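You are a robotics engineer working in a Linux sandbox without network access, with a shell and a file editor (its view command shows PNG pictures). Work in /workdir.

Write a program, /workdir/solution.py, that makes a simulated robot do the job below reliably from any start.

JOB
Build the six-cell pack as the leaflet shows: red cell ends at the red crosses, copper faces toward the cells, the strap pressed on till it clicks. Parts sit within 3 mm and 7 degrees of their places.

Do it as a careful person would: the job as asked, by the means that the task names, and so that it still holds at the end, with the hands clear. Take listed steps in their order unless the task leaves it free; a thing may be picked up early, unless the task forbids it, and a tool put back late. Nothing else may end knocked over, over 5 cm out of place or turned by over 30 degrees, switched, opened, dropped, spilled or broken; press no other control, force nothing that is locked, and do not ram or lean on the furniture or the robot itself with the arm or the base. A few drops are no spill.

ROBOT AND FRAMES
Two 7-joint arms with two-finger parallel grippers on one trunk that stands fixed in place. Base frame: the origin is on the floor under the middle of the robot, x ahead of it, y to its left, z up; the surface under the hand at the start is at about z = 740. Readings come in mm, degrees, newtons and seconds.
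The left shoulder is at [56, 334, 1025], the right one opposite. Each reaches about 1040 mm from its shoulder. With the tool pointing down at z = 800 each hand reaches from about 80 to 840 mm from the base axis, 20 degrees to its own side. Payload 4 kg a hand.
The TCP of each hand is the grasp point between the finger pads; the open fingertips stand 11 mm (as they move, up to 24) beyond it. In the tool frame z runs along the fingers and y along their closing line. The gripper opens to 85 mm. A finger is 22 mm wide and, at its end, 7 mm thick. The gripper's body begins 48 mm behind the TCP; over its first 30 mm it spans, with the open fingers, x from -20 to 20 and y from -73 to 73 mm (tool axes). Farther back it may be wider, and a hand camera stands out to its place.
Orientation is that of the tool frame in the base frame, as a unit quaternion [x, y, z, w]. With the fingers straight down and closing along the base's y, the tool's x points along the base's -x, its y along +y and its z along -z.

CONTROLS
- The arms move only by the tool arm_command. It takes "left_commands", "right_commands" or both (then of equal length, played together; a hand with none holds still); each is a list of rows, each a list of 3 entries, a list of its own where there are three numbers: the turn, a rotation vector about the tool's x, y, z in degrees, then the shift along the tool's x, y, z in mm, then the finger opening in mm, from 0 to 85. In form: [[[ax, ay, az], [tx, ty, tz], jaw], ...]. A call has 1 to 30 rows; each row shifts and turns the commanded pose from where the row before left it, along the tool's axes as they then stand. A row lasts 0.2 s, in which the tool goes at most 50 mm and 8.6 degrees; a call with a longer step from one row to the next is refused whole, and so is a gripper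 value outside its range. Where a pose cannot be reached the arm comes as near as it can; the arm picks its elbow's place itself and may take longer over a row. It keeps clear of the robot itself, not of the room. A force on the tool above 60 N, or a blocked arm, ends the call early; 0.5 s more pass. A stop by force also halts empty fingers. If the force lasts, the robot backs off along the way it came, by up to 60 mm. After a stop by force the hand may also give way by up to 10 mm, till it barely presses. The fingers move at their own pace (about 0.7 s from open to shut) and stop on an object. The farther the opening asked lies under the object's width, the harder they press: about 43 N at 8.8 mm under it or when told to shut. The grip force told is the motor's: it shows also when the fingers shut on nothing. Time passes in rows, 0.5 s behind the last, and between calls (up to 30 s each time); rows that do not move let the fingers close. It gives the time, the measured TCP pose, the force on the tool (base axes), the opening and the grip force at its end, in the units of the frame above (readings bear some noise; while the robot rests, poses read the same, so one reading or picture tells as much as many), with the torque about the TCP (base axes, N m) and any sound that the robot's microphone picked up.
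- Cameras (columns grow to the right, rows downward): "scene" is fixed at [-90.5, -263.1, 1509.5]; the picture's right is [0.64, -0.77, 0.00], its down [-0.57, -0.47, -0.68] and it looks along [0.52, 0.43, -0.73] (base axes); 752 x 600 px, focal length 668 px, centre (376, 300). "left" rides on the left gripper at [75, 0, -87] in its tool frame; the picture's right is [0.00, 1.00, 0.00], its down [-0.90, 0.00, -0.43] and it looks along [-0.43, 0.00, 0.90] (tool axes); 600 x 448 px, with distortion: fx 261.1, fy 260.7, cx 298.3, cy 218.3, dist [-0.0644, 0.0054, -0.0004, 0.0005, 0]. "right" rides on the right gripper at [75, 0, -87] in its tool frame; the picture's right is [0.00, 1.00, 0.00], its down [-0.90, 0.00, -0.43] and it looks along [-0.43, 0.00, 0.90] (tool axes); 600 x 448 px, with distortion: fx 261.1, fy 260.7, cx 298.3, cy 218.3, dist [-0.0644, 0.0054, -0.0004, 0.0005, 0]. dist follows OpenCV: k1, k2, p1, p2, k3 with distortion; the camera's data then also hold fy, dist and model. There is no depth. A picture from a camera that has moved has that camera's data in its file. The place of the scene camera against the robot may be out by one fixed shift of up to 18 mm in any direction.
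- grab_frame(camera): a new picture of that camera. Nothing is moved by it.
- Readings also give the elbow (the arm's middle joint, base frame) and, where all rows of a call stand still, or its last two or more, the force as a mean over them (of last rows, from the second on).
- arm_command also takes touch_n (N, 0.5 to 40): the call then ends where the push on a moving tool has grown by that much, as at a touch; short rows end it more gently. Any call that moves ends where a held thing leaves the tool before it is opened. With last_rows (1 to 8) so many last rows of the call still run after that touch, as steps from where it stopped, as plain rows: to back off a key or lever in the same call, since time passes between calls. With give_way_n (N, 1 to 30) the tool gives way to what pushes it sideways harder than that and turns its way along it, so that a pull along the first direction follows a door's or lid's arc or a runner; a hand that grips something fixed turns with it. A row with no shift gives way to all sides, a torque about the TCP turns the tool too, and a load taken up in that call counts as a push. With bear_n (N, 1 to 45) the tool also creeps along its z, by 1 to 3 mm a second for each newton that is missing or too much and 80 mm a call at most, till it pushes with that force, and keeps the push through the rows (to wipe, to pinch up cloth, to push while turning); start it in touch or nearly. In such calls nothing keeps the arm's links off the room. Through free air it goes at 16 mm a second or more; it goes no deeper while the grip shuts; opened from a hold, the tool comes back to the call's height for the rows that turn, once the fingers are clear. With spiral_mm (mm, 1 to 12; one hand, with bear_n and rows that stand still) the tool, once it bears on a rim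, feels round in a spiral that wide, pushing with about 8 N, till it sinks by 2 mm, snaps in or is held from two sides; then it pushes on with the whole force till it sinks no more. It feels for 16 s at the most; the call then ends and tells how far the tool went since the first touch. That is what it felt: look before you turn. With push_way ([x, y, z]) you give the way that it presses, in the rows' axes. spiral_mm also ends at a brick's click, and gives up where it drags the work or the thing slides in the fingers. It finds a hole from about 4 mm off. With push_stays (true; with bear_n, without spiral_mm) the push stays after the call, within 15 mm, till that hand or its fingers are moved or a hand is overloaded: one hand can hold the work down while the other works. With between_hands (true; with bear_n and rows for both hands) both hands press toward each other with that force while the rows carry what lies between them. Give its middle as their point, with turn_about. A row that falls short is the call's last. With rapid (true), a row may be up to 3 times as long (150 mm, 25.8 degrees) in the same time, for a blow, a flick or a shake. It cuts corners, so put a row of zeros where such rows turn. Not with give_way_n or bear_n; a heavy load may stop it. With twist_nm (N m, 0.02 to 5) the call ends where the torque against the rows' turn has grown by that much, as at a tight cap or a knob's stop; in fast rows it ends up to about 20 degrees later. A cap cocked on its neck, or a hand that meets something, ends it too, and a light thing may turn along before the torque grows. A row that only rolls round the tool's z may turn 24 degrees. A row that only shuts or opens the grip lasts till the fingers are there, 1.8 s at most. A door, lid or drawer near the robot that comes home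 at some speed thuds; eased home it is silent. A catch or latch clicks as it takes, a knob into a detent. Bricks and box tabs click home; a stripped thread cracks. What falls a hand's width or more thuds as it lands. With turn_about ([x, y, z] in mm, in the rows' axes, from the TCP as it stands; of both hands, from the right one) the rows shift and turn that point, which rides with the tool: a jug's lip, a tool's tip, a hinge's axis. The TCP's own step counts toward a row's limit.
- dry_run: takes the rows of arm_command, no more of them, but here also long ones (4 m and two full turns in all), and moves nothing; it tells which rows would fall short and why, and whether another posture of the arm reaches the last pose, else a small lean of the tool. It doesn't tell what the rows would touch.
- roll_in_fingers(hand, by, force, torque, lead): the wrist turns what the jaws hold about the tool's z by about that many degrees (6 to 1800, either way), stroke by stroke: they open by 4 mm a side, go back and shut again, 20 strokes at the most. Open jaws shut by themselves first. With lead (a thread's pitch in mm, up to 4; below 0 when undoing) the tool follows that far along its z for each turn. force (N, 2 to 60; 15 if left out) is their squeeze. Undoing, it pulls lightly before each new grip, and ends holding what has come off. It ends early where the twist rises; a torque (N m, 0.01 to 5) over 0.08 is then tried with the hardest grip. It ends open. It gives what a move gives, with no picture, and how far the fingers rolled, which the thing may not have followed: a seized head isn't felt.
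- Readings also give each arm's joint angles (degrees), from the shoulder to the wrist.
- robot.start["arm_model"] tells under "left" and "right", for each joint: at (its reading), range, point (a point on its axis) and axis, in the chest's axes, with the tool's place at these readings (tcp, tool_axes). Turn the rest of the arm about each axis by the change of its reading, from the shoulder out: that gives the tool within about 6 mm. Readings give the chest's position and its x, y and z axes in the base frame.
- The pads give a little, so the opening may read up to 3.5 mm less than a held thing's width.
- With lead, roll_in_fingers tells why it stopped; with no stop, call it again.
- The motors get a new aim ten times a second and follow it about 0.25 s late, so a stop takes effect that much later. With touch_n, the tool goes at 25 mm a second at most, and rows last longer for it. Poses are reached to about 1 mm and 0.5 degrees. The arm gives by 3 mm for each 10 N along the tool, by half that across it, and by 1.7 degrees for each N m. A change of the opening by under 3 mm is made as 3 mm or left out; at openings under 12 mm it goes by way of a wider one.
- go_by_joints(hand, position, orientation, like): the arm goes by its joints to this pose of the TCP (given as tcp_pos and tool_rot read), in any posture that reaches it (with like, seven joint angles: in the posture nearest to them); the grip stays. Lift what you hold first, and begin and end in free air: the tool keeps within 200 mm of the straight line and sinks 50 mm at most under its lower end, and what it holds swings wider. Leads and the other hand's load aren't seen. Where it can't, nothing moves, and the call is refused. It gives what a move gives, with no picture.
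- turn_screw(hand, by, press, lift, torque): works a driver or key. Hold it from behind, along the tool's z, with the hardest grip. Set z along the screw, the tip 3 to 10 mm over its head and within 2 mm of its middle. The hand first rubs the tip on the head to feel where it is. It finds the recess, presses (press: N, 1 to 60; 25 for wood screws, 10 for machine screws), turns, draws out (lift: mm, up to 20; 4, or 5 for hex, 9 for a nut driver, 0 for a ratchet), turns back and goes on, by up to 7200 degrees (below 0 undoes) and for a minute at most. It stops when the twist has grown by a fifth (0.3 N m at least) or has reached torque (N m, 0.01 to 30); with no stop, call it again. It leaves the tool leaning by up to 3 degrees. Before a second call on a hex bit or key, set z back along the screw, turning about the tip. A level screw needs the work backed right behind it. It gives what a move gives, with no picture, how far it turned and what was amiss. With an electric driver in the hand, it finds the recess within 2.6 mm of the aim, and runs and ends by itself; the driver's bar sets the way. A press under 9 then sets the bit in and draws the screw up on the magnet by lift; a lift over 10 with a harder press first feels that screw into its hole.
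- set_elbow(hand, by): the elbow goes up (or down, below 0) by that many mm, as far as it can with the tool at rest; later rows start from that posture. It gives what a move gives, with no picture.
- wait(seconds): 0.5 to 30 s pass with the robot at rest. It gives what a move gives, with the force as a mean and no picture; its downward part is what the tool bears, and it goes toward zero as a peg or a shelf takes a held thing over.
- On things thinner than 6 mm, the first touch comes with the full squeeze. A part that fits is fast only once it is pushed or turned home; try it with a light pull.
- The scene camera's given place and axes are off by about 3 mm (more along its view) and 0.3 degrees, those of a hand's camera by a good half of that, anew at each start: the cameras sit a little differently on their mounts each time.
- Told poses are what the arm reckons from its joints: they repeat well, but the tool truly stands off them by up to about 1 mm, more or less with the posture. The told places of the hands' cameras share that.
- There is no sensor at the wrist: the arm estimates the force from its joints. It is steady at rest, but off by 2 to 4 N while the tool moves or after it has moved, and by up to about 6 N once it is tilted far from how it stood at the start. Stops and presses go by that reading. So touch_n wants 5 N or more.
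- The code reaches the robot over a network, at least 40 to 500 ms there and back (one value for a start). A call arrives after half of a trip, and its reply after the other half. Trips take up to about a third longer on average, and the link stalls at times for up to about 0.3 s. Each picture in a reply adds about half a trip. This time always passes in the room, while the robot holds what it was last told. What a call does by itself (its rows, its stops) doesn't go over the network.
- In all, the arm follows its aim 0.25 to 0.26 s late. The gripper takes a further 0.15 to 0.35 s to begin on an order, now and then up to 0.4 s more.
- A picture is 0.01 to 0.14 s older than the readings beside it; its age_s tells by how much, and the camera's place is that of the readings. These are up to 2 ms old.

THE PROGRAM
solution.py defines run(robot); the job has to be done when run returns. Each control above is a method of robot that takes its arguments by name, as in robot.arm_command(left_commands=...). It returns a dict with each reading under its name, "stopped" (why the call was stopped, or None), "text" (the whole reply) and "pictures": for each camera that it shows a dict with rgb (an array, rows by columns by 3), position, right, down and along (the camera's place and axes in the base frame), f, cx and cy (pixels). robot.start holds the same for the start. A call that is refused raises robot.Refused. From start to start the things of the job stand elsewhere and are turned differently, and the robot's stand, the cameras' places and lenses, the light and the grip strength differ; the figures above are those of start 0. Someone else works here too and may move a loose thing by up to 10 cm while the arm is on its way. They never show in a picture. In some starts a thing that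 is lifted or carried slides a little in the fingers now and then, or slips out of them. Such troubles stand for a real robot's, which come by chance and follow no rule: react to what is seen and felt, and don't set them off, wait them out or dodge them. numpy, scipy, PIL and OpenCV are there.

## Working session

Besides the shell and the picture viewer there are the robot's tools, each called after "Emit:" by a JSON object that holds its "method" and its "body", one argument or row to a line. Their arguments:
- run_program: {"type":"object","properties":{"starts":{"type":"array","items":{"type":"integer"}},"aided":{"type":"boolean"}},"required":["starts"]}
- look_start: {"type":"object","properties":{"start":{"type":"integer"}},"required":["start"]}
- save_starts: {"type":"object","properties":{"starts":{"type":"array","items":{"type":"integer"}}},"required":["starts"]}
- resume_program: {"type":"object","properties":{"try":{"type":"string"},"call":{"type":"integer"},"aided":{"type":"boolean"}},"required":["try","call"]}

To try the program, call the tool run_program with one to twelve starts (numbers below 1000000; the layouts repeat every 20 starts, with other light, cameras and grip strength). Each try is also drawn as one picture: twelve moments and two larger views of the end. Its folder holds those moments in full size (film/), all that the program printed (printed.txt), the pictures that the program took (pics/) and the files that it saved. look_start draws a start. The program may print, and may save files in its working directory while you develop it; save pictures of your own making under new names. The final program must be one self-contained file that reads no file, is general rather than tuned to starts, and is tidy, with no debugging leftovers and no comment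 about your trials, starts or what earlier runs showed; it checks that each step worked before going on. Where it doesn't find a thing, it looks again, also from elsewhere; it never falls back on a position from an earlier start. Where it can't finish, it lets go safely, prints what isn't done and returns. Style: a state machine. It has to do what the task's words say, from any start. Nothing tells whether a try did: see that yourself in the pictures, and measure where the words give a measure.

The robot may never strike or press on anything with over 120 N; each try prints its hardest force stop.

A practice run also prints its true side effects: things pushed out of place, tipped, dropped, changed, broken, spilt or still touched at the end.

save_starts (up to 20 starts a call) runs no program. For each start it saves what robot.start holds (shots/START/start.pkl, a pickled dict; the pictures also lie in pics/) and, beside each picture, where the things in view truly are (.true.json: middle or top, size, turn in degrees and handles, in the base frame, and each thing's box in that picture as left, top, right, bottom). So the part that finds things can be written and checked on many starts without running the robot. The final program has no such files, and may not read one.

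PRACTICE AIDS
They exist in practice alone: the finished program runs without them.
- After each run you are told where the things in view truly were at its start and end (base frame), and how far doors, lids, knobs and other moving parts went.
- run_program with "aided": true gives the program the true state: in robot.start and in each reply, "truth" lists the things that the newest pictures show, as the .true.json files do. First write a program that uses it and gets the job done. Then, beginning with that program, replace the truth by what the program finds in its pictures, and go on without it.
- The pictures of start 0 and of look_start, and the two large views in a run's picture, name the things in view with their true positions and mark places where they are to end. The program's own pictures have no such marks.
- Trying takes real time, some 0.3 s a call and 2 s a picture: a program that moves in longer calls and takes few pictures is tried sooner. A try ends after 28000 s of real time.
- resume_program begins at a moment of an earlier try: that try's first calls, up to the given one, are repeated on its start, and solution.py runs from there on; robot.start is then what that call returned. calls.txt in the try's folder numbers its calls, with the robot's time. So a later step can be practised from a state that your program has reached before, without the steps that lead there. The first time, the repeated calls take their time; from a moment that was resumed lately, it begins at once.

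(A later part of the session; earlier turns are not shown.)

```bash
cd /workdir; cat src/a_geom.py src/b_shapes.py src/c_view.py
```

```text
"""Builds the six-cell pack: cells, links, terminals, strap.

Lengths are in mm, angles in degrees, poses are 4 x 4 matrices in the base frame.
"""
import copy
import itertools
import math
from dataclasses import dataclass, replace
from functools import lru_cache

import cv2
import numpy as np
from scipy import ndimage
from scipy.spatial import ConvexHull
from scipy.spatial.transform import Rotation

TABLE_Z = 740.0
BOARD_HEIGHT = 8.0
BENCH = (170.0, 790.0, -500.0, 500.0)      # x and y range in which parts are looked for


# ---------------------------------------------------------------- poses

def shift(x=0.0, y=0.0, z=0.0):
    pose = np.eye(4)
    pose[:3, 3] = x, y, z
    return pose


def turn(x=0.0, y=0.0, z=0.0):
    """The pose of a rotation vector."""
    pose = np.eye(4)
    pose[:3, :3] = cv2.Rodrigues(np.radians([float(x), float(y), float(z)]))[0]
    return pose


def inverse(pose):
    back = np.eye(4)
    back[:3, :3] = pose[:3, :3].T
    back[:3, 3] = -pose[:3, 3] @ pose[:3, :3]
    return back


def carry(pose, points):
    return np.asarray(points, float) @ pose[:3, :3].T + pose[:3, 3]


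def rotation_vector(pose):
    sines = np.array([pose[2, 1] - pose[1, 2], pose[0, 2] - pose[2, 0], pose[1, 0] - pose[0, 1]]) / 2
    angle = math.atan2(np.linalg.norm(sines), (np.trace(pose[:3, :3]) - 1) / 2)
    if angle > 3.0:
        return np.degrees(Rotation.from_matrix(pose[:3, :3]).as_rotvec())
    return np.degrees(sines) / np.sinc(angle / math.pi)


def twist_of(pose):
    return np.concatenate([pose[:3, 3], rotation_vector(pose)])


def nudge(step):
    """The pose of a shift (first three numbers) and a turn (last three)."""
    return shift(*step[:3]) @ turn(*step[3:])


def heading(vector):
    return math.degrees(math.atan2(vector[1], vector[0]))


def wrap(angle):
    return (angle + 180.0) % 360.0 - 180.0


def unit(vectors):
    vectors = np.asarray(vectors, float)
    return vectors / np.maximum(np.linalg.norm(vectors, axis=-1, keepdims=True), 1e-9)


def angle_between(a, b):
    return math.degrees(math.acos(np.clip(np.dot(a, b), -1.0, 1.0)))


def fingers_down(x, y, z, yaw=0.0):
    """A tool pose; at yaw 0 the jaws close along y and the camera is on the robot's side."""
    return shift(x, y, z) @ turn(z=yaw) @ np.diag([-1.0, 1.0, -1.0, 1.0])


def at_height(pose, z):
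    return shift(z=z - pose[2, 3]) @ pose


# ---------------------------------------------------------------- shapes

class Solid:
    """A convex body, given by its corners."""

    def __init__(self, corners):
        self.corners = np.array(corners, float)
        planes = np.unique(np.round(ConvexHull(self.corners).equations, 4) + 0.0, axis=0)
        self.normals, self.offsets = planes[:, :3], planes[:, 3]

    def distance(self, points):
        """Negative inside; outside, never more than the true distance."""
        return (points @ self.normals.T + self.offsets).max(axis=1)

    def hides(self, points, eye):
        near = points @ self.normals.T + self.offsets
        slope = (self.normals @ eye + self.offsets) - near
        share = -near / np.where(np.abs(slope) < 1e-9, 1e-9, slope)
        enters = np.where(slope < 0, share, 0.0).max(axis=1)
        leaves = np.where(slope < 0, 1.0, share).min(axis=1)
        return np.maximum(enters, 0.0) < np.minimum(leaves, 1.0)

    def grid(self, spacing, inset):
        low, high = self.corners.min(axis=0) + inset, self.corners.max(axis=0) - inset
        axes = [np.linspace(a, b, 1 + math.ceil((b - a) / spacing)) for a, b in zip(low, high)]
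        return np.stack(np.meshgrid(*axes), axis=-1).reshape(-1, 3)

    def skin(self, spacing):
        """Points all over the surface."""
        points = self.grid(spacing, 0.0)
        depth = self.distance(points)
        return points[(depth < 0.4) & (depth > -0.6 * spacing)]

    def core(self, spacing):
        """Points all through the inside."""
        points = self.grid(spacing, 1.2)
        return points[self.distance(points) < -1.0]


def block(xs, ys, zs):
    return Solid(list(itertools.product(xs, ys, zs)))


def sides(polygon):
    return zip(polygon, np.roll(polygon, -1, axis=0))


def circle(radius, count):
    angles = (np.arange(count) + 0.5) * 2 * math.pi / count
    return radius * np.c_[np.cos(angles), np.sin(angles)]


def rectangle(x0, x1, y0, y1):
    return np.array([[x0, y0], [x1, y0], [x1, y1], [x0, y1]], float)


class Shape:
    """Solids, those of them that make the outline (hull), and samples of the edges that can show.

    An outline edge shows where it lies on the silhouette; a mark's edge lies in a surface and
    has a fixed outward direction. Each sample names the colour on its inner side.
    """

    def __init__(self, name, colour, spacing, rounding):
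        self.name, self.colour, self.spacing, self.rounding = name, colour, spacing, rounding
        self.solids, self.hull, self.samples = [], [], []

    def edge(self, a, b, colour, radius=0.0, outward=(0, 0, 0), normal=(0, 0, 0)):
        length = np.linalg.norm(b - a)
        count = max(1, round((length - 2.0) / self.spacing))
        for along in length / 2 + (np.arange(count) - (count - 1) / 2) * self.spacing:
            self.samples.append((a + unit(b - a) * along, unit(b - a), radius, outward, normal, colour))

    def prism(self, polygon, z0, z1, outline=True):
        self.solids.append(Solid([(*corner, z) for corner in polygon for z in (z0, z1)]))
        if outline:
            self.hull.append(self.solids[-1])
            r = self.rounding
            inner = polygon - r * np.sign(polygon - polygon.mean(axis=0))
            for a, b in sides(inner):
                for start, end in (((*a, z0 + r), (*b, z0 + r)), ((*a, z1 - r), (*b, z1 - r)),
                                   ((*a, z0 + r), (*a, z1 - r))):
                    self.edge(np.array(start), np.array(end), self.colour, r)

    def rod(self, frame, radius, z0, z1, outline=False):
        """A cylinder about the frame's z axis."""
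        self.solids.append(Solid(carry(frame, [(*p, z) for p in circle(radius, 16) for z in (z0, z1)])))
        if outline:
            self.hull.append(self.solids[-1])
            r = self.rounding
            self.edge(*carry(frame, [(0, 0, z0), (0, 0, z1)]), self.colour, radius)
            for z in (z0 + r, z1 - r):
                for a, b in sides(carry(frame, [(*p, z) for p in circle(radius - 0.8 * r, 20)])):
                    self.edge(a, b, self.colour, r)

    def mark(self, polygon, z, colour, hole=False):
        """A patch on a surface that faces up; its corners run counter-clockwise."""
        for a, b in sides(np.c_[polygon, np.full(len(polygon), z)]):
            outward = np.cross(unit(b - a), (0, 0, -1 if hole else 1))
            self.edge(a, b, colour, 0.0, outward, (0, 0, 1))

    def patches(self, colour, spots, normals):
        """Places whose colour tells the shape from itself turned half round its z axis."""
        self.spot_colour, self.spots = colour, np.array(spots, float)
        self.spot_normals = unit(np.broadcast_to(normals, self.spots.shape))

    def finish(self):
        self.points, self.tangents, self.radii, self.outward, self.normals, self.colours = (
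            np.array(column) for column in zip(*self.samples))
        self.corners = np.vstack([solid.corners for solid in self.solids])
        self.box = block(*zip(self.corners.min(axis=0), self.corners.max(axis=0)))
        self.centre = self.box.corners.mean(axis=0)
        self.radius = np.linalg.norm(self.corners - self.centre, axis=1).max()
        self.core = np.vstack([solid.core(4.0) for solid in self.hull])
        return self

    def hides(self, pose, points, eye):
        back = inverse(pose)
        points, eye = carry(back, points), carry(back, eye)
        hidden = self.box.hides(points, eye)
        if hidden.any():
            hidden[hidden] = np.any([solid.hides(points[hidden], eye) for solid in self.solids], axis=0)
        return hidden


# Links and terminals: x along the part, y toward the copper, z up from the foot.
HALF_THICK, BODY_HEIGHT, TAB_TOP = 4.5, 23.7, 36.0
CELL_RADIUS, CELL_HALF = 11.5, 21.5
STRAP_THICK, RIB_HALF, RIB_TOP = 6.0, 26.0, 19.0
# Cradle: y along the row of bays, the red square at -x, +y; z up from the table.
PITCH, FLOOR, RIM, SLOT_X, POST_Y, POST_SHOULDER = 26.8, 5.0, 14.6, 28.9, 92.0, 28.0
BAY_Y = [(2.5 - bay) * PITCH for bay in range(6)]
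CROSS_SIDE = [-1, 1, -1, 1, -1, 1]


def contact_shape(name, copper, half, tab, pads, ring):
    shape = Shape(name, name, 2.0, 1.0)
    shape.prism(rectangle(-half, half, -HALF_THICK, HALF_THICK), 0.0, BODY_HEIGHT)
    shape.prism(rectangle(-tab, tab, -HALF_THICK, HALF_THICK), BODY_HEIGHT - 2.0, TAB_TOP)
    for x in pads:
        shape.prism(rectangle(x - 5, x + 5, HALF_THICK - 1, HALF_THICK + 2), 7.0, 17.0, outline=False)
    if ring:
        shape.rod(np.eye(4), 3.8, TAB_TOP, TAB_TOP + 2)
    shape.patches(copper, [(x, HALF_THICK + 1, z) for x in np.linspace(9 - half, half - 9, 7) for z in (10, 12, 14)],
                  (0, 1, 0))
    return shape.finish()


def cell_shape():
    """The cell lies along x, its red end toward +x."""
    shape = Shape("cell", "cell", 2.0, 1.0)
    shape.rod(turn(y=90), CELL_RADIUS, -20.3, 20.7, outline=True)
    shape.rod(turn(y=90), 4.0, -CELL_HALF, CELL_HALF)
    around = np.c_[np.zeros(16), circle(1.0, 16)]
    shape.patches("red", CELL_RADIUS * around + (15, 0, 0), around)
    return shape.finish()


def strap_shape():
    shape = Shape("strap", "blue", 2.5, 0.5)
    end = [(102, -7), (102, 7), (98, 11), (-98, 11)]
    shape.prism(np.array(end + [(-x, -y) for x, y in end], float), 0.0, STRAP_THICK)
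    shape.prism(rectangle(-RIB_HALF, RIB_HALF, -4, 4), STRAP_THICK - 2.0, RIB_TOP)
    shape.patches("blue", [(0, 0, RIB_TOP)], (0, 0, 1))
    return shape.finish()


def cradle_shape(filled=()):
    """The cradle, with the parts of the filled seats as bodies that hide its edges."""
    shape = Shape("cradle", "grey", 2.5, 0.5)
    end = 3 * PITCH + 1.8
    shape.prism(rectangle(-36.8, 36.8, -102, 102), 0.0, FLOOR)
    for side in (-1, 1):
        shape.prism(rectangle(*sorted((side * 34.4, side * 36.8)), -end, end), FLOOR - 2, RIM)
        shape.prism(rectangle(*sorted((side * 22.5, side * 23.7)), -end, end), FLOOR, FLOOR + 3, outline=False)
        shape.rod(shift(y=side * POST_Y), 6.0, FLOOR, POST_SHOULDER)
        shape.rod(shift(y=side * POST_Y), 3.0, POST_SHOULDER, 38.0)
        shape.mark(rectangle(-34.3, -16.3, side * 93.2 - 7, side * 93.2 + 7), FLOOR, "red" if side > 0 else "dark")
    for wall in range(7):
        y = (3 - wall) * PITCH
        shape.prism(rectangle(-24, 24, y - 1.3, y + 1.3), FLOOR, RIM + 2, outline=False)
        for side in (-1, 1):
            if wall in (0, 6) or (wall % 2 == 0) == (side > 0):
                shape.prism(rectangle(*sorted((side * 24, side * 35)), y - 1.3, y + 1.3), FLOOR, RIM,
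                            outline=False)
    arm = [(6, -1.2), (6, 1.2), (1.2, 1.2)]
    cross = np.vstack([carry(turn(z=90 * k), np.c_[arm, np.zeros(3)])[:, :2] for k in range(4)])
    for y, side in zip(BAY_Y, CROSS_SIDE):
        shape.mark(cross + (13 * side, y), FLOOR, "cross")
        shape.mark(rectangle(-1.2, 1.2, -6, 6) + (-13 * side, y), FLOOR, "minus")
    for seat in filled:
        shape.solids += [Solid(carry(seat.pose, solid.corners)) for solid in seat.shape.solids]
    shape.patches("red", [(x, y, FLOOR) for x in (-30, -25, -20) for y in (90, 93, 96)], (0, 0, 1))
    return shape.finish()


CELL, STRAP, CRADLE = cell_shape(), strap_shape(), cradle_shape()
LINK = contact_shape("link", "coppery", 25.0, 10.0, (-PITCH / 2, PITCH / 2), ring=False)
RED_TERMINAL = contact_shape("red terminal", "copper", 11.5, 7.0, (0.0,), ring=True)
BLACK_TERMINAL = contact_shape("black terminal", "coppery", 11.5, 7.0, (0.0,), ring=True)
CONTACTS = (LINK, RED_TERMINAL, BLACK_TERMINAL)


@dataclass(eq=False)
class Part:
    shape: Shape
    pose: np.ndarray

    @property
    def centre(self):
        return carry(self.pose, self.shape.centre)


def slot(shape, side, y):
    return Part(shape, shift(side * SLOT_X, y, FLOOR) @ turn(z=90 * side))


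# The parts' places in the cradle's frame, in the leaflet's order.
SEATS = ([Part(CELL, shift(0, y, FLOOR + CELL_RADIUS) @ turn(z=90 - 90 * side)) for y, side in zip(BAY_Y, CROSS_SIDE)]
         + [slot(LINK, 1, k * PITCH) for k in (0, 2, -2)] + [slot(LINK, -1, k * PITCH) for k in (1, -1)]
         + [slot(BLACK_TERMINAL, -1, BAY_Y[-1]), slot(RED_TERMINAL, -1, BAY_Y[0]),
            Part(STRAP, shift(z=POST_SHOULDER) @ turn(z=90))])


# ---------------------------------------------------------------- the hand

OPEN = 85.0


def fingertip(width):
    """How far the fingertips stand beyond the TCP at this opening."""
    return 11.0 + 0.93 * (math.sqrt(57.15 ** 2 - (width / 2 - 4.9) ** 2) - 43.0)


def finger_solids(width):
    """Both fingers with their linkages, the two pads first, and the palm; in tool axes."""
    gap, tip = width / 2, fingertip(width)
    knuckle = (57.0 + 0.12 * width, -62.0 - 0.26 * width)

    def bar(a, b, radius):
        return [np.add(end, offset) for end in (a, b) for offset in circle(radius, 4) * 1.3]

    pieces = [(11.0, [(gap, tip), (gap + 7, tip), (gap + 9, tip - 37), (gap, tip - 37)]),
              (14.0, [(gap, tip - 36), (gap + 9, tip - 34), (gap + 31, tip - 41), (gap + 31, tip - 53),
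                      (gap, tip - 53)]),
              (19.5, bar((13, -77), (gap + 8, tip - 45), 7.0)),
              (14.0, bar((gap + 25, tip - 48), knuckle, 7.5) + [(30, -90), (gap + 8, tip - 50)])]
    solids = [Solid([(x, side * y, z) for y, z in outline for x in (-half, half)])
              for half, outline in pieces for side in (-1, 1)]
    return solids + [block((-20, 20), (-32, 32), (-92, -46))]


WRIST_SOLIDS = [block((-39, 39), (-39, 39), (-260, -92)), block((-56, -30), (-16, 16), (-119, -81)),
                block((38, 99), (-17, 17), (-125, -81)), block((30, 82), (-48, 48), (-168, -137)),
                block((-62, 62), (-62, 62), (-370, -255))]


@lru_cache(maxsize=None)
def pad_points(width):
    return np.vstack([solid.skin(3.5) for solid in finger_solids(width)[:2]])


@lru_cache(maxsize=None)
def hand_points(width):
    """Points on the whole hand at this opening, in tool axes."""
    return np.vstack([pad_points(width)] + [np.vstack([solid.skin(spacing), solid.corners])
                                            for solids, spacing in ((finger_solids(width)[2:], 7.0), (WRIST_SOLIDS, 14.0))
                                            for solid in solids])


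# ---------------------------------------------------------------- pictures

def ramp(values, zero, one):
    return np.clip((values - zero) / (one - zero), 0.0, 1.0)


def pick(image, pixels):
    """Interpolated values of an image at an array of (column, row) places."""
    flat = pixels.reshape(-1, 2).astype(np.float32)
    padded = np.vstack([flat, np.zeros((-len(flat) % 512 or 512, 2), np.float32)]).reshape(-1, 512, 2)
    values = cv2.remap(image, padded, None, cv2.INTER_LINEAR).reshape(-1, *image.shape[2:])
    return values[:len(flat)].reshape(pixels.shape[:-1] + image.shape[2:])


# Soft masks from the brightness against the table's, red over green (warm) and green over blue (golden).
COLOURS = {
    "yellow": lambda bright, warm, golden:
        ramp(golden, 0.30, 0.42) * ramp(warm, 0.40, 0.32) * ramp(warm, -0.02, 0.04),
    "copper": lambda bright, warm, golden:
        ramp(warm, 0.30, 0.38) * ramp(golden, 0.12, 0.19) * ramp(bright, 0.2, 0.35),
    "coppery": lambda bright, warm, golden: ramp(warm, 0.22, 0.34) * ramp(golden, 0.08, 0.17),
    "red": lambda bright, warm, golden:
        ramp(warm - golden, 0.17, 0.33) * ramp(golden, 0.22, 0.14) * ramp(bright, 0.15, 0.25),
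    "cross": lambda bright, warm, golden: ramp(warm - golden, 0.03, 0.3),
    "minus": lambda bright, warm, golden: ramp(cv2.GaussianBlur(bright, (0, 0), 5.0) / bright, 1.0, 1.6),
    "green": lambda bright, warm, golden: ramp(-warm, 0.08, 0.24) * ramp(golden, 0.0, 0.1),
    "blue": lambda bright, warm, golden:
        ramp(-warm - golden, 0.06, 0.26) * ramp(-golden, 0.0, 0.1) * ramp(bright, 0.15, 0.25),
    "dark": lambda bright, warm, golden: ramp(bright, 0.68, 0.34),
    "black": lambda bright, warm, golden:
        ramp(bright, 0.62, 0.36) * ramp(np.abs(warm) + np.abs(golden), 0.36, 0.24),
    "grey": lambda bright, warm, golden:
        ramp(np.abs(warm) + np.abs(golden), 0.22, 0.14) * ramp(bright, 0.25, 0.4),
    "wood": lambda bright, warm, golden:
        ramp(warm + golden, 0.13, 0.2) * ramp(warm, -0.03, -0.01) * ramp(warm, 0.42, 0.35)
        * ramp(golden, 0.05, 0.1) * ramp(golden, 0.38, 0.31) * ramp(bright, 0.25, 0.38),
    "paper": lambda bright, warm, golden: ramp(np.abs(warm) + np.abs(golden), 0.25, 0.17) * ramp(bright, 0.5, 0.7),
    "brown": lambda bright, warm, golden: ramp(warm, 0.13, 0.23),
}
BLENDS = {"link": ("yellow", "copper"), "red terminal": ("red", "copper"), "black terminal": ("dark", "copper"),
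          "cell": ("green", "red"), "pack": ("grey", "green", "red", "yellow", "copper", "black")}
DISC = cv2.getStructuringElement(cv2.MORPH_ELLIPSE, (7, 7))


class Camera:
    """What has been learnt about a hand's camera: its mounting error and its colour cast."""

    WOOD = np.array([1.0, 0.89, 0.70])

    def __init__(self):
        self.correction = np.eye(4)
        self.casts = []

    def balance(self, rgb):
        """The picture with the table's wood at its standard hue, and the wood's brightness in it."""
        top = rgb[:rgb.shape[0] // 2:3, ::3].reshape(-1, 3) + 0.5
        green, blue = top[:, 1] / top[:, 0], top[:, 2] / top[:, 0]
        wood = top[(np.abs(green - 0.89) < 0.09) & (np.abs(blue - 0.7) < 0.12) & (top[:, 0] > 50)]
        level = 160.0
        if len(wood) > 300:
            level = np.median(wood[:, 0])
            unclipped = wood[wood[:, 0] < 245]
            if len(self.casts) < 8 and len(unclipped) > 300:
                self.casts.append(np.median(unclipped / unclipped[:, :1], axis=0))
        cast = np.median(self.casts, axis=0) if self.casts else self.WOOD
        return rgb * (self.WOOD / cast).astype(np.float32), level


class View:
    """An undistorted picture with its camera's place and soft masks of the parts' colours."""

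    BORDER = 24

    def __init__(self, camera, picture, tool, width):
        self.camera, self.tool, self.width = camera, tool, width
        self.told = shift(*picture["position"])
        axes = np.array([picture["right"], picture["down"], picture["along"]], float).T
        self.told[:3, :3] = Rotation.from_matrix(axes).as_matrix()
        lens = np.array([[picture["f"], 0, picture["cx"]], [0, picture.get("fy", picture["f"]), picture["cy"]],
                         [0, 0, 1]], float)
        self.lens = lens + [[0, 0, self.BORDER], [0, 0, self.BORDER], [0, 0, 0]]
        rows, columns = picture["rgb"].shape[:2]
        self.size = (columns + 2 * self.BORDER, rows + 2 * self.BORDER)
        u, v = cv2.initUndistortRectifyMap(lens, np.array(picture.get("dist", np.zeros(5)), float), None,
                                           self.lens, self.size, cv2.CV_32FC1)
        rgb, self.level = camera.balance(picture["rgb"].astype(np.float32))
        self.rgb = cv2.remap(rgb, u, v, cv2.INTER_CUBIC, borderMode=cv2.BORDER_REPLICATE)
        self.framed = (u > 1) & (v > 1) & (u < columns - 2) & (v < rows - 2)
        self.masks, self.wobble = {}, np.eye(4)
        red, green, blue = cv2.split(np.maximum(cv2.GaussianBlur(self.rgb, (0, 0), 0.7), 0.0))
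        value = np.maximum(np.maximum(red, green), blue) + 4.0
        self.tints = value / np.float32(self.level), (red - green) / value, (green - blue) / value
        self.mask_hand()

    @property
    def pose(self):
        return self.told @ self.camera.correction @ self.wobble

    @property
    def eye(self):
        return self.pose[:3, 3]

    def project(self, points):
        local = carry(inverse(self.pose), points)
        return (local @ self.lens.T)[..., :2] / np.maximum(local[..., 2:], 5.0)

    def silhouette(self, solids, pose):
        image = np.zeros(self.size[::-1], np.uint8)
        for solid in solids:
            fill_hull(image, self.project(carry(pose, solid.corners)))
        return image

    def mask_hand(self):
        """Sets the mask of the pixels that show the room: inside the frame and not the hand."""
        hand = self.silhouette(finger_solids(self.width), self.tool)
        near = cv2.dilate(hand, np.ones((19, 19), np.uint8)) > 0
        hand = cv2.dilate(hand, np.ones((3, 3), np.uint8)) > 0
        hand |= near & ndimage.binary_dilation(self.mask("black") > 0.5) & self.beside_hand(hand)
        self.clear = (self.framed & ~hand).astype(np.float32)

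    def beside_hand(self, hand):
        """Pixels where the hand's true outline may reach: all but those at the fingertips."""
        tips = self.project(carry(self.tool, [(0, 0, fingertip(self.width) - 22.0)]))[0]
        return (np.arange(self.size[1]) > tips[1])[:, None] | (self.width > OPEN - 5)

    def mask(self, colour):
        if colour not in self.masks:
            self.masks[colour] = self.classify(colour).astype(np.float32)
        return self.masks[colour]

    def classify(self, colour):
        if colour in BLENDS:
            blend = np.max([self.mask(name) for name in BLENDS[colour]], axis=0)
            return cv2.morphologyEx(blend, cv2.MORPH_CLOSE, DISC)
        return COLOURS[colour](*self.tints)

    def onto_plane(self, image, z, corner, cell, size):
        """The image laid on a level grid: row i, column j lies at corner + cell * (i, j)."""
        grid = np.array([[0, cell, corner[0]], [cell, 0, corner[1]], [0, 0, z], [0, 0, 1]], float)
        homography = self.lens @ (inverse(self.pose) @ grid)[:3]
        return cv2.warpPerspective(image, homography, size[::-1], flags=cv2.INTER_LINEAR | cv2.WARP_INVERSE_MAP)


def fill_hull(image, pixels):
    hull = cv2.convexHull(np.round(np.clip(pixels, -4000, 4000) * 16).astype(np.int32))
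    cv2.fillConvexPoly(image, hull, 1, cv2.LINE_8, 4)
```

```bash
cd /workdir; cat src/d_fit.py src/e_find.py
```

```text
# ---------------------------------------------------------------- fitting shapes to pictures

# How far a fit may take a part from its first guess: three shifts, three turns.
LOOSE = (15.0, 15.0, 3.0, 10.0, 10.0, 25.0)
LEVEL = (15.0, 15.0, 1.0, 0.1, 0.1, 10.0)
MOUNT_SLACK = (1.8, 1.8, 2.5, 0.35, 0.2, 0.2)
EDGE_BIAS = 0.5                            # pixels by which all edges of a view may stand in or out
# How far one view may truly stand off its told place.
FIXED, STEADY, SHAKY = (0.01,) * 6, (0.4, 0.4, 0.4, 0.08, 0.08, 0.12), (0.8, 0.8, 0.8, 0.15, 0.15, 0.2)


def neighbours(part, others, distance=90.0):
    return [other for other in others if other is not part and np.linalg.norm(other.centre - part.centre)
            < distance + other.shape.radius + part.shape.radius]


def beyond(points, eye):
    return eye + 3.0 * (points - eye)


def expected_edges(view, part, others):
    """The part's edge samples that should show: places in its frame, outward steps, colours."""
    shape, back = part.shape, inverse(part.pose)
    eye = carry(back, view.eye)
    flat = shape.normals.any(axis=1)
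    rays = unit(shape.points - eye)
    across = np.cross(shape.tangents, rays)
    rim = np.flatnonzero(~flat & (np.linalg.norm(across, axis=1) > 0.25))
    marks = np.flatnonzero(flat & ((shape.normals * rays).sum(axis=1) < -0.3))
    index = np.r_[rim, rim, marks]
    outward = np.vstack([unit(across[rim]), -unit(across[rim]), shape.outward[marks]])
    points = shape.points[index] + shape.radii[index, None] * outward
    probes = np.where(flat[index, None], points + 0.3 * shape.normals[index], beyond(points + 0.7 * outward, eye))
    shows = ~shape.hides(np.eye(4), probes, eye)
    shows &= ~(flat[index] & shape.hides(np.eye(4), probes + 1.2 * outward, eye))
    index, points, outward = index[shows], points[shows], outward[shows]
    placed = carry(part.pose, points + 1.2 * outward)
    shows = pick(view.clear, view.project(placed)) > 0.99
    for other in others:
        probes = [placed, carry(part.pose, points - 0.8 * outward)]
        if other.shape.colour == shape.colour:
            probes += [beyond(carry(part.pose, points + gap * outward), view.eye) for gap in (1.2, 3.5)]
        for probe in probes:
            shows &= ~other.shape.hides(other.pose, probe, view.eye)
    return points[shows], shape.tangents[index][shows], outward[shows], shape.colours[index][shows]


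def measure_edges(view, part, others, reach):
    """Looks for each expected edge within reach pixels.

    Gives the samples' places in the part's frame, the edges' normals and places in the picture,
    and which of them were found.
    """
    points, tangents, outward, colours = expected_edges(view, part, others)
    pixels = view.project(carry(part.pose, points))
    along = unit(view.project(carry(part.pose, points + tangents)) - pixels)
    normals = along[:, ::-1] * (1, -1)
    normals *= np.sign(((view.project(carry(part.pose, points + outward)) - pixels) * normals).sum(axis=1))[:, None]
    steps = np.arange(-reach - 2.0, reach + 2.1, 0.5)
    lines = pixels[:, None] + steps[None, :, None] * normals[:, None]
    profile = np.zeros(lines.shape[:2], np.float32)
    for colour in set(colours):
        profile[colours == colour] = pick(view.mask(colour), lines[colours == colour])
    drop = (profile[:, :-8] + profile[:, 1:-7] + profile[:, 2:-6]
            - profile[:, 6:-2] - profile[:, 7:-1] - profile[:, 8:]) / 3
    drop *= ndimage.minimum_filter1d(pick(view.clear, lines), 9, axis=1)[:, 4:-4]
    best = (ndimage.uniform_filter1d(drop, 3, axis=1) - 0.1 * np.abs(steps[4:-4]) / reach).argmax(axis=1)
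    found = drop[np.arange(len(best)), best] > 0.35
    pixels = pixels + steps[4:-4][best, None] * normals
    steps = np.arange(-2.0, 2.1, 0.5)
    for _ in range(2):
        rgb = pick(view.rgb, pixels[:, None] + steps[None, :, None] * normals[:, None])
        contrast = rgb[:, 0] - rgb[:, -1]
        inside = np.einsum("nsc,nc->ns", rgb - rgb[:, -1:], contrast) / ((contrast ** 2).sum(axis=1)[:, None] + 1.0)
        pixels = pixels + np.clip(0.5 * np.clip(inside, -0.2, 1.2).sum(axis=1) - 2.25, -1, 1)[:, None] * normals
    return points, normals, pixels, found & (np.linalg.norm(contrast, axis=1) > 10.0)


def edge_errors(view, placed, normals, pixels):
    """Pixel errors, their slopes by the points' places, and the error that counts as a match."""
    local = carry(inverse(view.pose), placed)
    depth = np.maximum(local[:, 2:], 5.0)
    errors = ((view.project(placed) - pixels) * normals).sum(axis=1)
    slopes = normals * np.diag(view.lens)[:2] / depth
    slopes = np.c_[slopes, -(slopes * local[:, :2] / depth).sum(axis=1)]
    return errors, slopes @ view.pose[:3, :3].T, 0.5 + 0.4 * view.lens[0, 0] / depth[:, 0]


def twist_slopes(frame, placed, slopes):
    slopes = slopes @ frame[:3, :3]
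    return np.c_[slopes, np.radians(np.cross(carry(inverse(frame), placed), slopes))]


def fit(part, views, others=(), slack=LOOSE, axes=np.eye(4), wobble=FIXED, reaches=(7, 4, 2.5, 2.5), camera=None):
    """Moves the part onto its edges in the views; gives the share and number of edges that match.

    The slack is meant along the given axes. Each view's wobble is fitted along, and so is the
    mount of a camera that is given.
    """
    others = neighbours(part, others)
    moved = frame = shift(*(part.centre - axes[:3, 3])) @ axes
    first = nudge(twist_of(inverse(frame) @ part.pose))
    stiffness = np.diag(1.0 / np.r_[slack, MOUNT_SLACK, np.tile(wobble, len(views))] ** 2)
    for reach in reaches:
        edges = [measure_edges(view, part, others, reach) for view in views]
        for _ in range(3):
            offsets = [inverse(frame) @ moved, camera.correction if camera else np.eye(4)]
            matrix = stiffness.copy()
            pull = stiffness @ np.concatenate([twist_of(pose) for pose in offsets + [view.wobble for view in views]])
            matched = expected = 0
            for index, (view, (points, normals, pixels, found)) in enumerate(zip(views, edges), 2):
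                placed = carry(part.pose, points)
                errors, slopes, allowed = edge_errors(view, placed, normals, pixels)
                rows = np.zeros((len(points), len(pull)))
                rows[:, :6] = twist_slopes(moved, placed, slopes)
                rows[:, 6 * index:6 * index + 6] = -twist_slopes(view.pose, placed, slopes)
                rows[:, 6:12] = rows[:, 6 * index:6 * index + 6] * (view.camera is camera)
                weights = 0.5 * found / (1.0 + (errors / (0.25 * reach * allowed)) ** 2) / allowed ** 2
                common = weights / (weights.sum() + 1.0 / EDGE_BIAS ** 2)
                rows, errors = rows - common @ rows, errors - common @ errors
                matrix += rows.T @ (rows * weights[:, None])
                pull += rows.T @ (errors * weights)
                matched += np.sum(found & (np.abs(errors) < allowed))
                expected += len(found)
            steps = [nudge(step) for step in -np.linalg.solve(matrix, pull).reshape(-1, 6)]
            moved = moved @ steps[0]
            part.pose = moved @ first
            if camera:
                camera.correction = camera.correction @ steps[1]
            for view, step in zip(views, steps[2:]):
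                view.wobble = view.wobble @ step
    return matched / max(expected, 1), int(matched)


def copies(views):
    """Stand-ins for the views, so that a fit's wobble does not stay with them."""
    return [copy.copy(view) for view in views]


def sense(part, views, others=()):
    """Above 0 where the views show the part's telling patches on its one side and not on the other."""
    shape, votes = part.shape, 0.0
    others = neighbours(part, others)
    for sign, pose in ((1, part.pose), (-1, part.pose @ turn(z=180))):
        spots, normals = carry(pose, shape.spots), shape.spot_normals @ pose[:3, :3].T
        for view in views:
            pixels = view.project(spots)
            weights = ramp((unit(view.eye - spots) * normals).sum(axis=1), 0.15, 0.5) * pick(view.clear, pixels)
            for other in others:
                weights *= ~other.shape.hides(other.pose, spots + 1.5 * normals, view.eye)
            nearness = 170.0 / np.linalg.norm(view.eye - part.centre)
            shown = pick(view.mask(shape.spot_colour), pixels)
            votes += sign * nearness ** 2 * np.mean(weights * (2.5 * shown - 1.0))
    return votes


# ---------------------------------------------------------------- finding parts

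GRID = 2.0


def rests(shape):
    """The ways a part can rest: on the table, on a board, or on the cells."""
    supports = [np.eye(4), shift(z=BOARD_HEIGHT), shift(z=FLOOR + 2 * CELL_RADIUS)]
    if shape in CONTACTS:
        return supports[:2] + [support @ shift(z=HALF_THICK) @ turn(x=90) for support in supports]
    if shape is CELL:
        return [support @ shift(z=CELL_RADIUS) for support in supports]
    return supports if shape is STRAP else supports[:1]


def body_colour(shape):
    return "pack" if shape.name == "cradle" else shape.colour


def best_views(views, point, count):
    """The nearest views that show the point, from places that differ."""
    ring = point + np.c_[np.vstack([circle(14.0, 6), (0, 0)]), np.zeros(7)]
    ranked = sorted((np.linalg.norm(view.eye - point) + 400.0 * (1.0 - shown), index)
                    for index, view in enumerate(views)
                    for shown in [pick(view.clear, view.project(ring)).mean()] if shown > 0.55)
    chosen = []
    for _, index in ranked:
        if all(np.linalg.norm(views[index].eye - view.eye) > 40.0 for view in chosen):
            chosen.append(views[index])
    return chosen[:count]


def coverage(view, parts):
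    covered = np.zeros(view.size[::-1], np.uint8)
    for part in parts:
        covered |= view.silhouette(part.shape.solids, part.pose)
    return covered


def unexplained(view, known):
    """The mask of the pixels that show neither the hand nor one of the known parts."""
    return view.clear * (cv2.dilate(coverage(view, known), np.ones((3, 3), np.uint8)) == 0)


def seeds(shape, valid, area, thorough):
    """Places where all views show the shape's colour a little above the table, over a fitting area."""
    corner = (area[0], area[2])
    size = (int((area[1] - area[0]) / GRID), int((area[3] - area[2]) / GRID))
    coloured = {view: view.mask(body_colour(shape)) * mask for view, mask in valid.items()}
    agreed = np.zeros(size, np.float32)
    for height in (6.0, 13.0, 20.0, 32.0):
        shown, seen = (sum(view.onto_plane(image, TABLE_Z + height, corner, GRID, size) for view, image in images.items())
                       for images in (coloured, valid))
        agreed = np.maximum(agreed, cv2.blur(shown / (seen + 0.25), (3, 3)))
    labels, _ = ndimage.label(agreed > 0.62)
    thin, middle, long = np.sort(np.ptp(shape.corners, axis=0))
    places = []
    for label, window in enumerate(ndimage.find_objects(labels), 1):
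        cells = (np.argwhere(labels[window] == label) + (window[0].start, window[1].start)) * GRID + corner
        if not 0.3 * thin * long < len(cells) * GRID ** 2 < (9.0 if thorough else 2.5) * middle * long:
            continue
        while len(cells) * GRID ** 2 > 0.2 * thin * long:
            places.append(cells[np.linalg.norm(cells - cells.mean(axis=0), axis=1).argmin()])
            cells = cells[np.linalg.norm(cells - places[-1], axis=1) > 1.2 * shape.radius]
    return places


def guesses(shape, views, valid, place):
    """The best pose near the place for each way of resting, by the overlap of the silhouettes."""
    large = shape.radius > 50
    cell = 4.0 if large else GRID
    half, spare = int(1.2 * shape.radius / cell) + 8, int(min(0.9 * shape.radius, 60.0) / cell)
    z = TABLE_Z + 12.0
    evidence = []
    for view, mask in zip(views, valid):
        signed = (2.0 * view.mask(body_colour(shape)) - 1.0) * mask
        evidence.append(view.onto_plane(signed, z, place - cell * (half + spare), cell, (2 * (half + spare) + 1,) * 2))
    found = []
    for rest in rests(shape):
        symmetric = rest[2, 2] > 0.5
        trials = []
        for yaw in np.arange(0, 180 if symmetric else 360, 6 if large else 18):
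            pose = shift(*place, TABLE_Z) @ turn(z=yaw) @ rest
            pose = shift(*(place - carry(pose, shape.centre)[:2])) @ pose
            overlap = 0.0
            for view, signed in zip(views, evidence):
                stamp = np.zeros((2 * half + 1,) * 2, np.uint8)
                for solid in shape.hull:
                    corners = carry(pose, solid.corners) - view.eye
                    shadow = view.eye[:2] + corners[:, :2] * (z - view.eye[2]) / corners[:, 2:]
                    fill_hull(stamp, ((shadow - place) / cell + half)[:, ::-1])
                stamp = 1.7 * stamp - 0.7 * cv2.dilate(stamp, np.ones((5, 5), np.uint8))
                overlap = overlap + cv2.matchTemplate(signed, stamp.astype(np.float32), cv2.TM_CCORR)
            offset = np.array(np.unravel_index(overlap.argmax(), overlap.shape)) - spare
            trials.append((overlap.max(), shift(*(cell * offset)) @ pose))
        found.append(max(trials, key=lambda trial: trial[0]))
    return [Part(shape, pose) for _, pose in sorted(found, key=lambda trial: -trial[0])]


def filling(part, views, others):
    """The share of the part's silhouettes that does not show bare wood or a wrong colour."""
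    shown = seen = 0.0
    points = carry(part.pose, part.shape.core)
    for view in views:
        pixels = view.project(points)
        weights = pick(view.clear, pixels)
        for other in neighbours(part, others):
            weights *= ~other.shape.hides(other.pose, points, view.eye)
        shown += (weights * ramp(pick(view.mask(body_colour(part.shape)), pixels), 0.2, 0.6)).sum()
        seen += weights.sum()
    return shown / max(seen, 1.0)


def settle(part, views, others, wobble):
    """Fits the part, turns it the way its patches tell, and gives how well it then matches, 0 to 1."""
    views = copies(views)
    slack = LEVEL if part.shape.name in ("cradle", "strap") else LOOSE
    share, _ = fit(part, views, others, slack, wobble=wobble, reaches=(7, 4))
    if share < 0.2:
        return 0.0
    if sense(part, views, others) < 0:
        part.pose = part.pose @ turn(z=180)
    share, count = fit(part, views, others, slack, wobble=wobble, reaches=(4, 2.5, 2.5))
    if part.shape is CELL:
        part.pose = level_cell(part.pose)
    lowest = carry(part.pose, part.shape.corners)[:, 2].min() - TABLE_Z
    return share * filling(part, views, others) * ramp(count, 10, 40) * ramp(lowest, -10.0, -5.0)


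def level_cell(pose):
    """The cell's pose, rolled so that its z axis points up."""
    return pose @ turn(x=-math.degrees(math.atan2(pose[2, 1], pose[2, 2])))


def find(shape, views, known, area=BENCH, thorough=False, allowed=lambda place: True):
    """Parts of this shape that the views show besides the known ones, each with its match; best first."""
    valid = {view: unexplained(view, [part for part in known if part.shape is not CRADLE or not thorough])
             for view in views}
    found = []
    for place in filter(allowed, seeds(shape, valid, area, thorough)):
        near = best_views(views, np.r_[place, TABLE_Z + 12.0], 5)
        fresh = [part for _, part in found]
        if len(near) < 2 or any(np.linalg.norm(part.centre[:2] - place) < 10.0 for part in fresh):
            continue
        masks = [valid[view] * unexplained(view, fresh) for view in near[:3]]
        match, best = 0.0, None
        for part in guesses(shape, near[:3], masks, place)[:2]:
            if match < 0.85 and filling(part, near, known + fresh) > 0.6:
                match, best = max((match, best), (settle(part, near, known + fresh, SHAKY), part), key=lambda t: t[0])
        if match > 0.3 and not any(overlaps(best, other) for other in known + fresh):
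            found.append((match, best))
    return sorted(found, key=lambda trial: -trial[0])


def overlaps(part, other):
    points = carry(inverse(other.pose) @ part.pose, part.shape.core)
    return np.mean(np.min([solid.distance(points) for solid in other.shape.solids], axis=0) < 0.0) > 0.25
```

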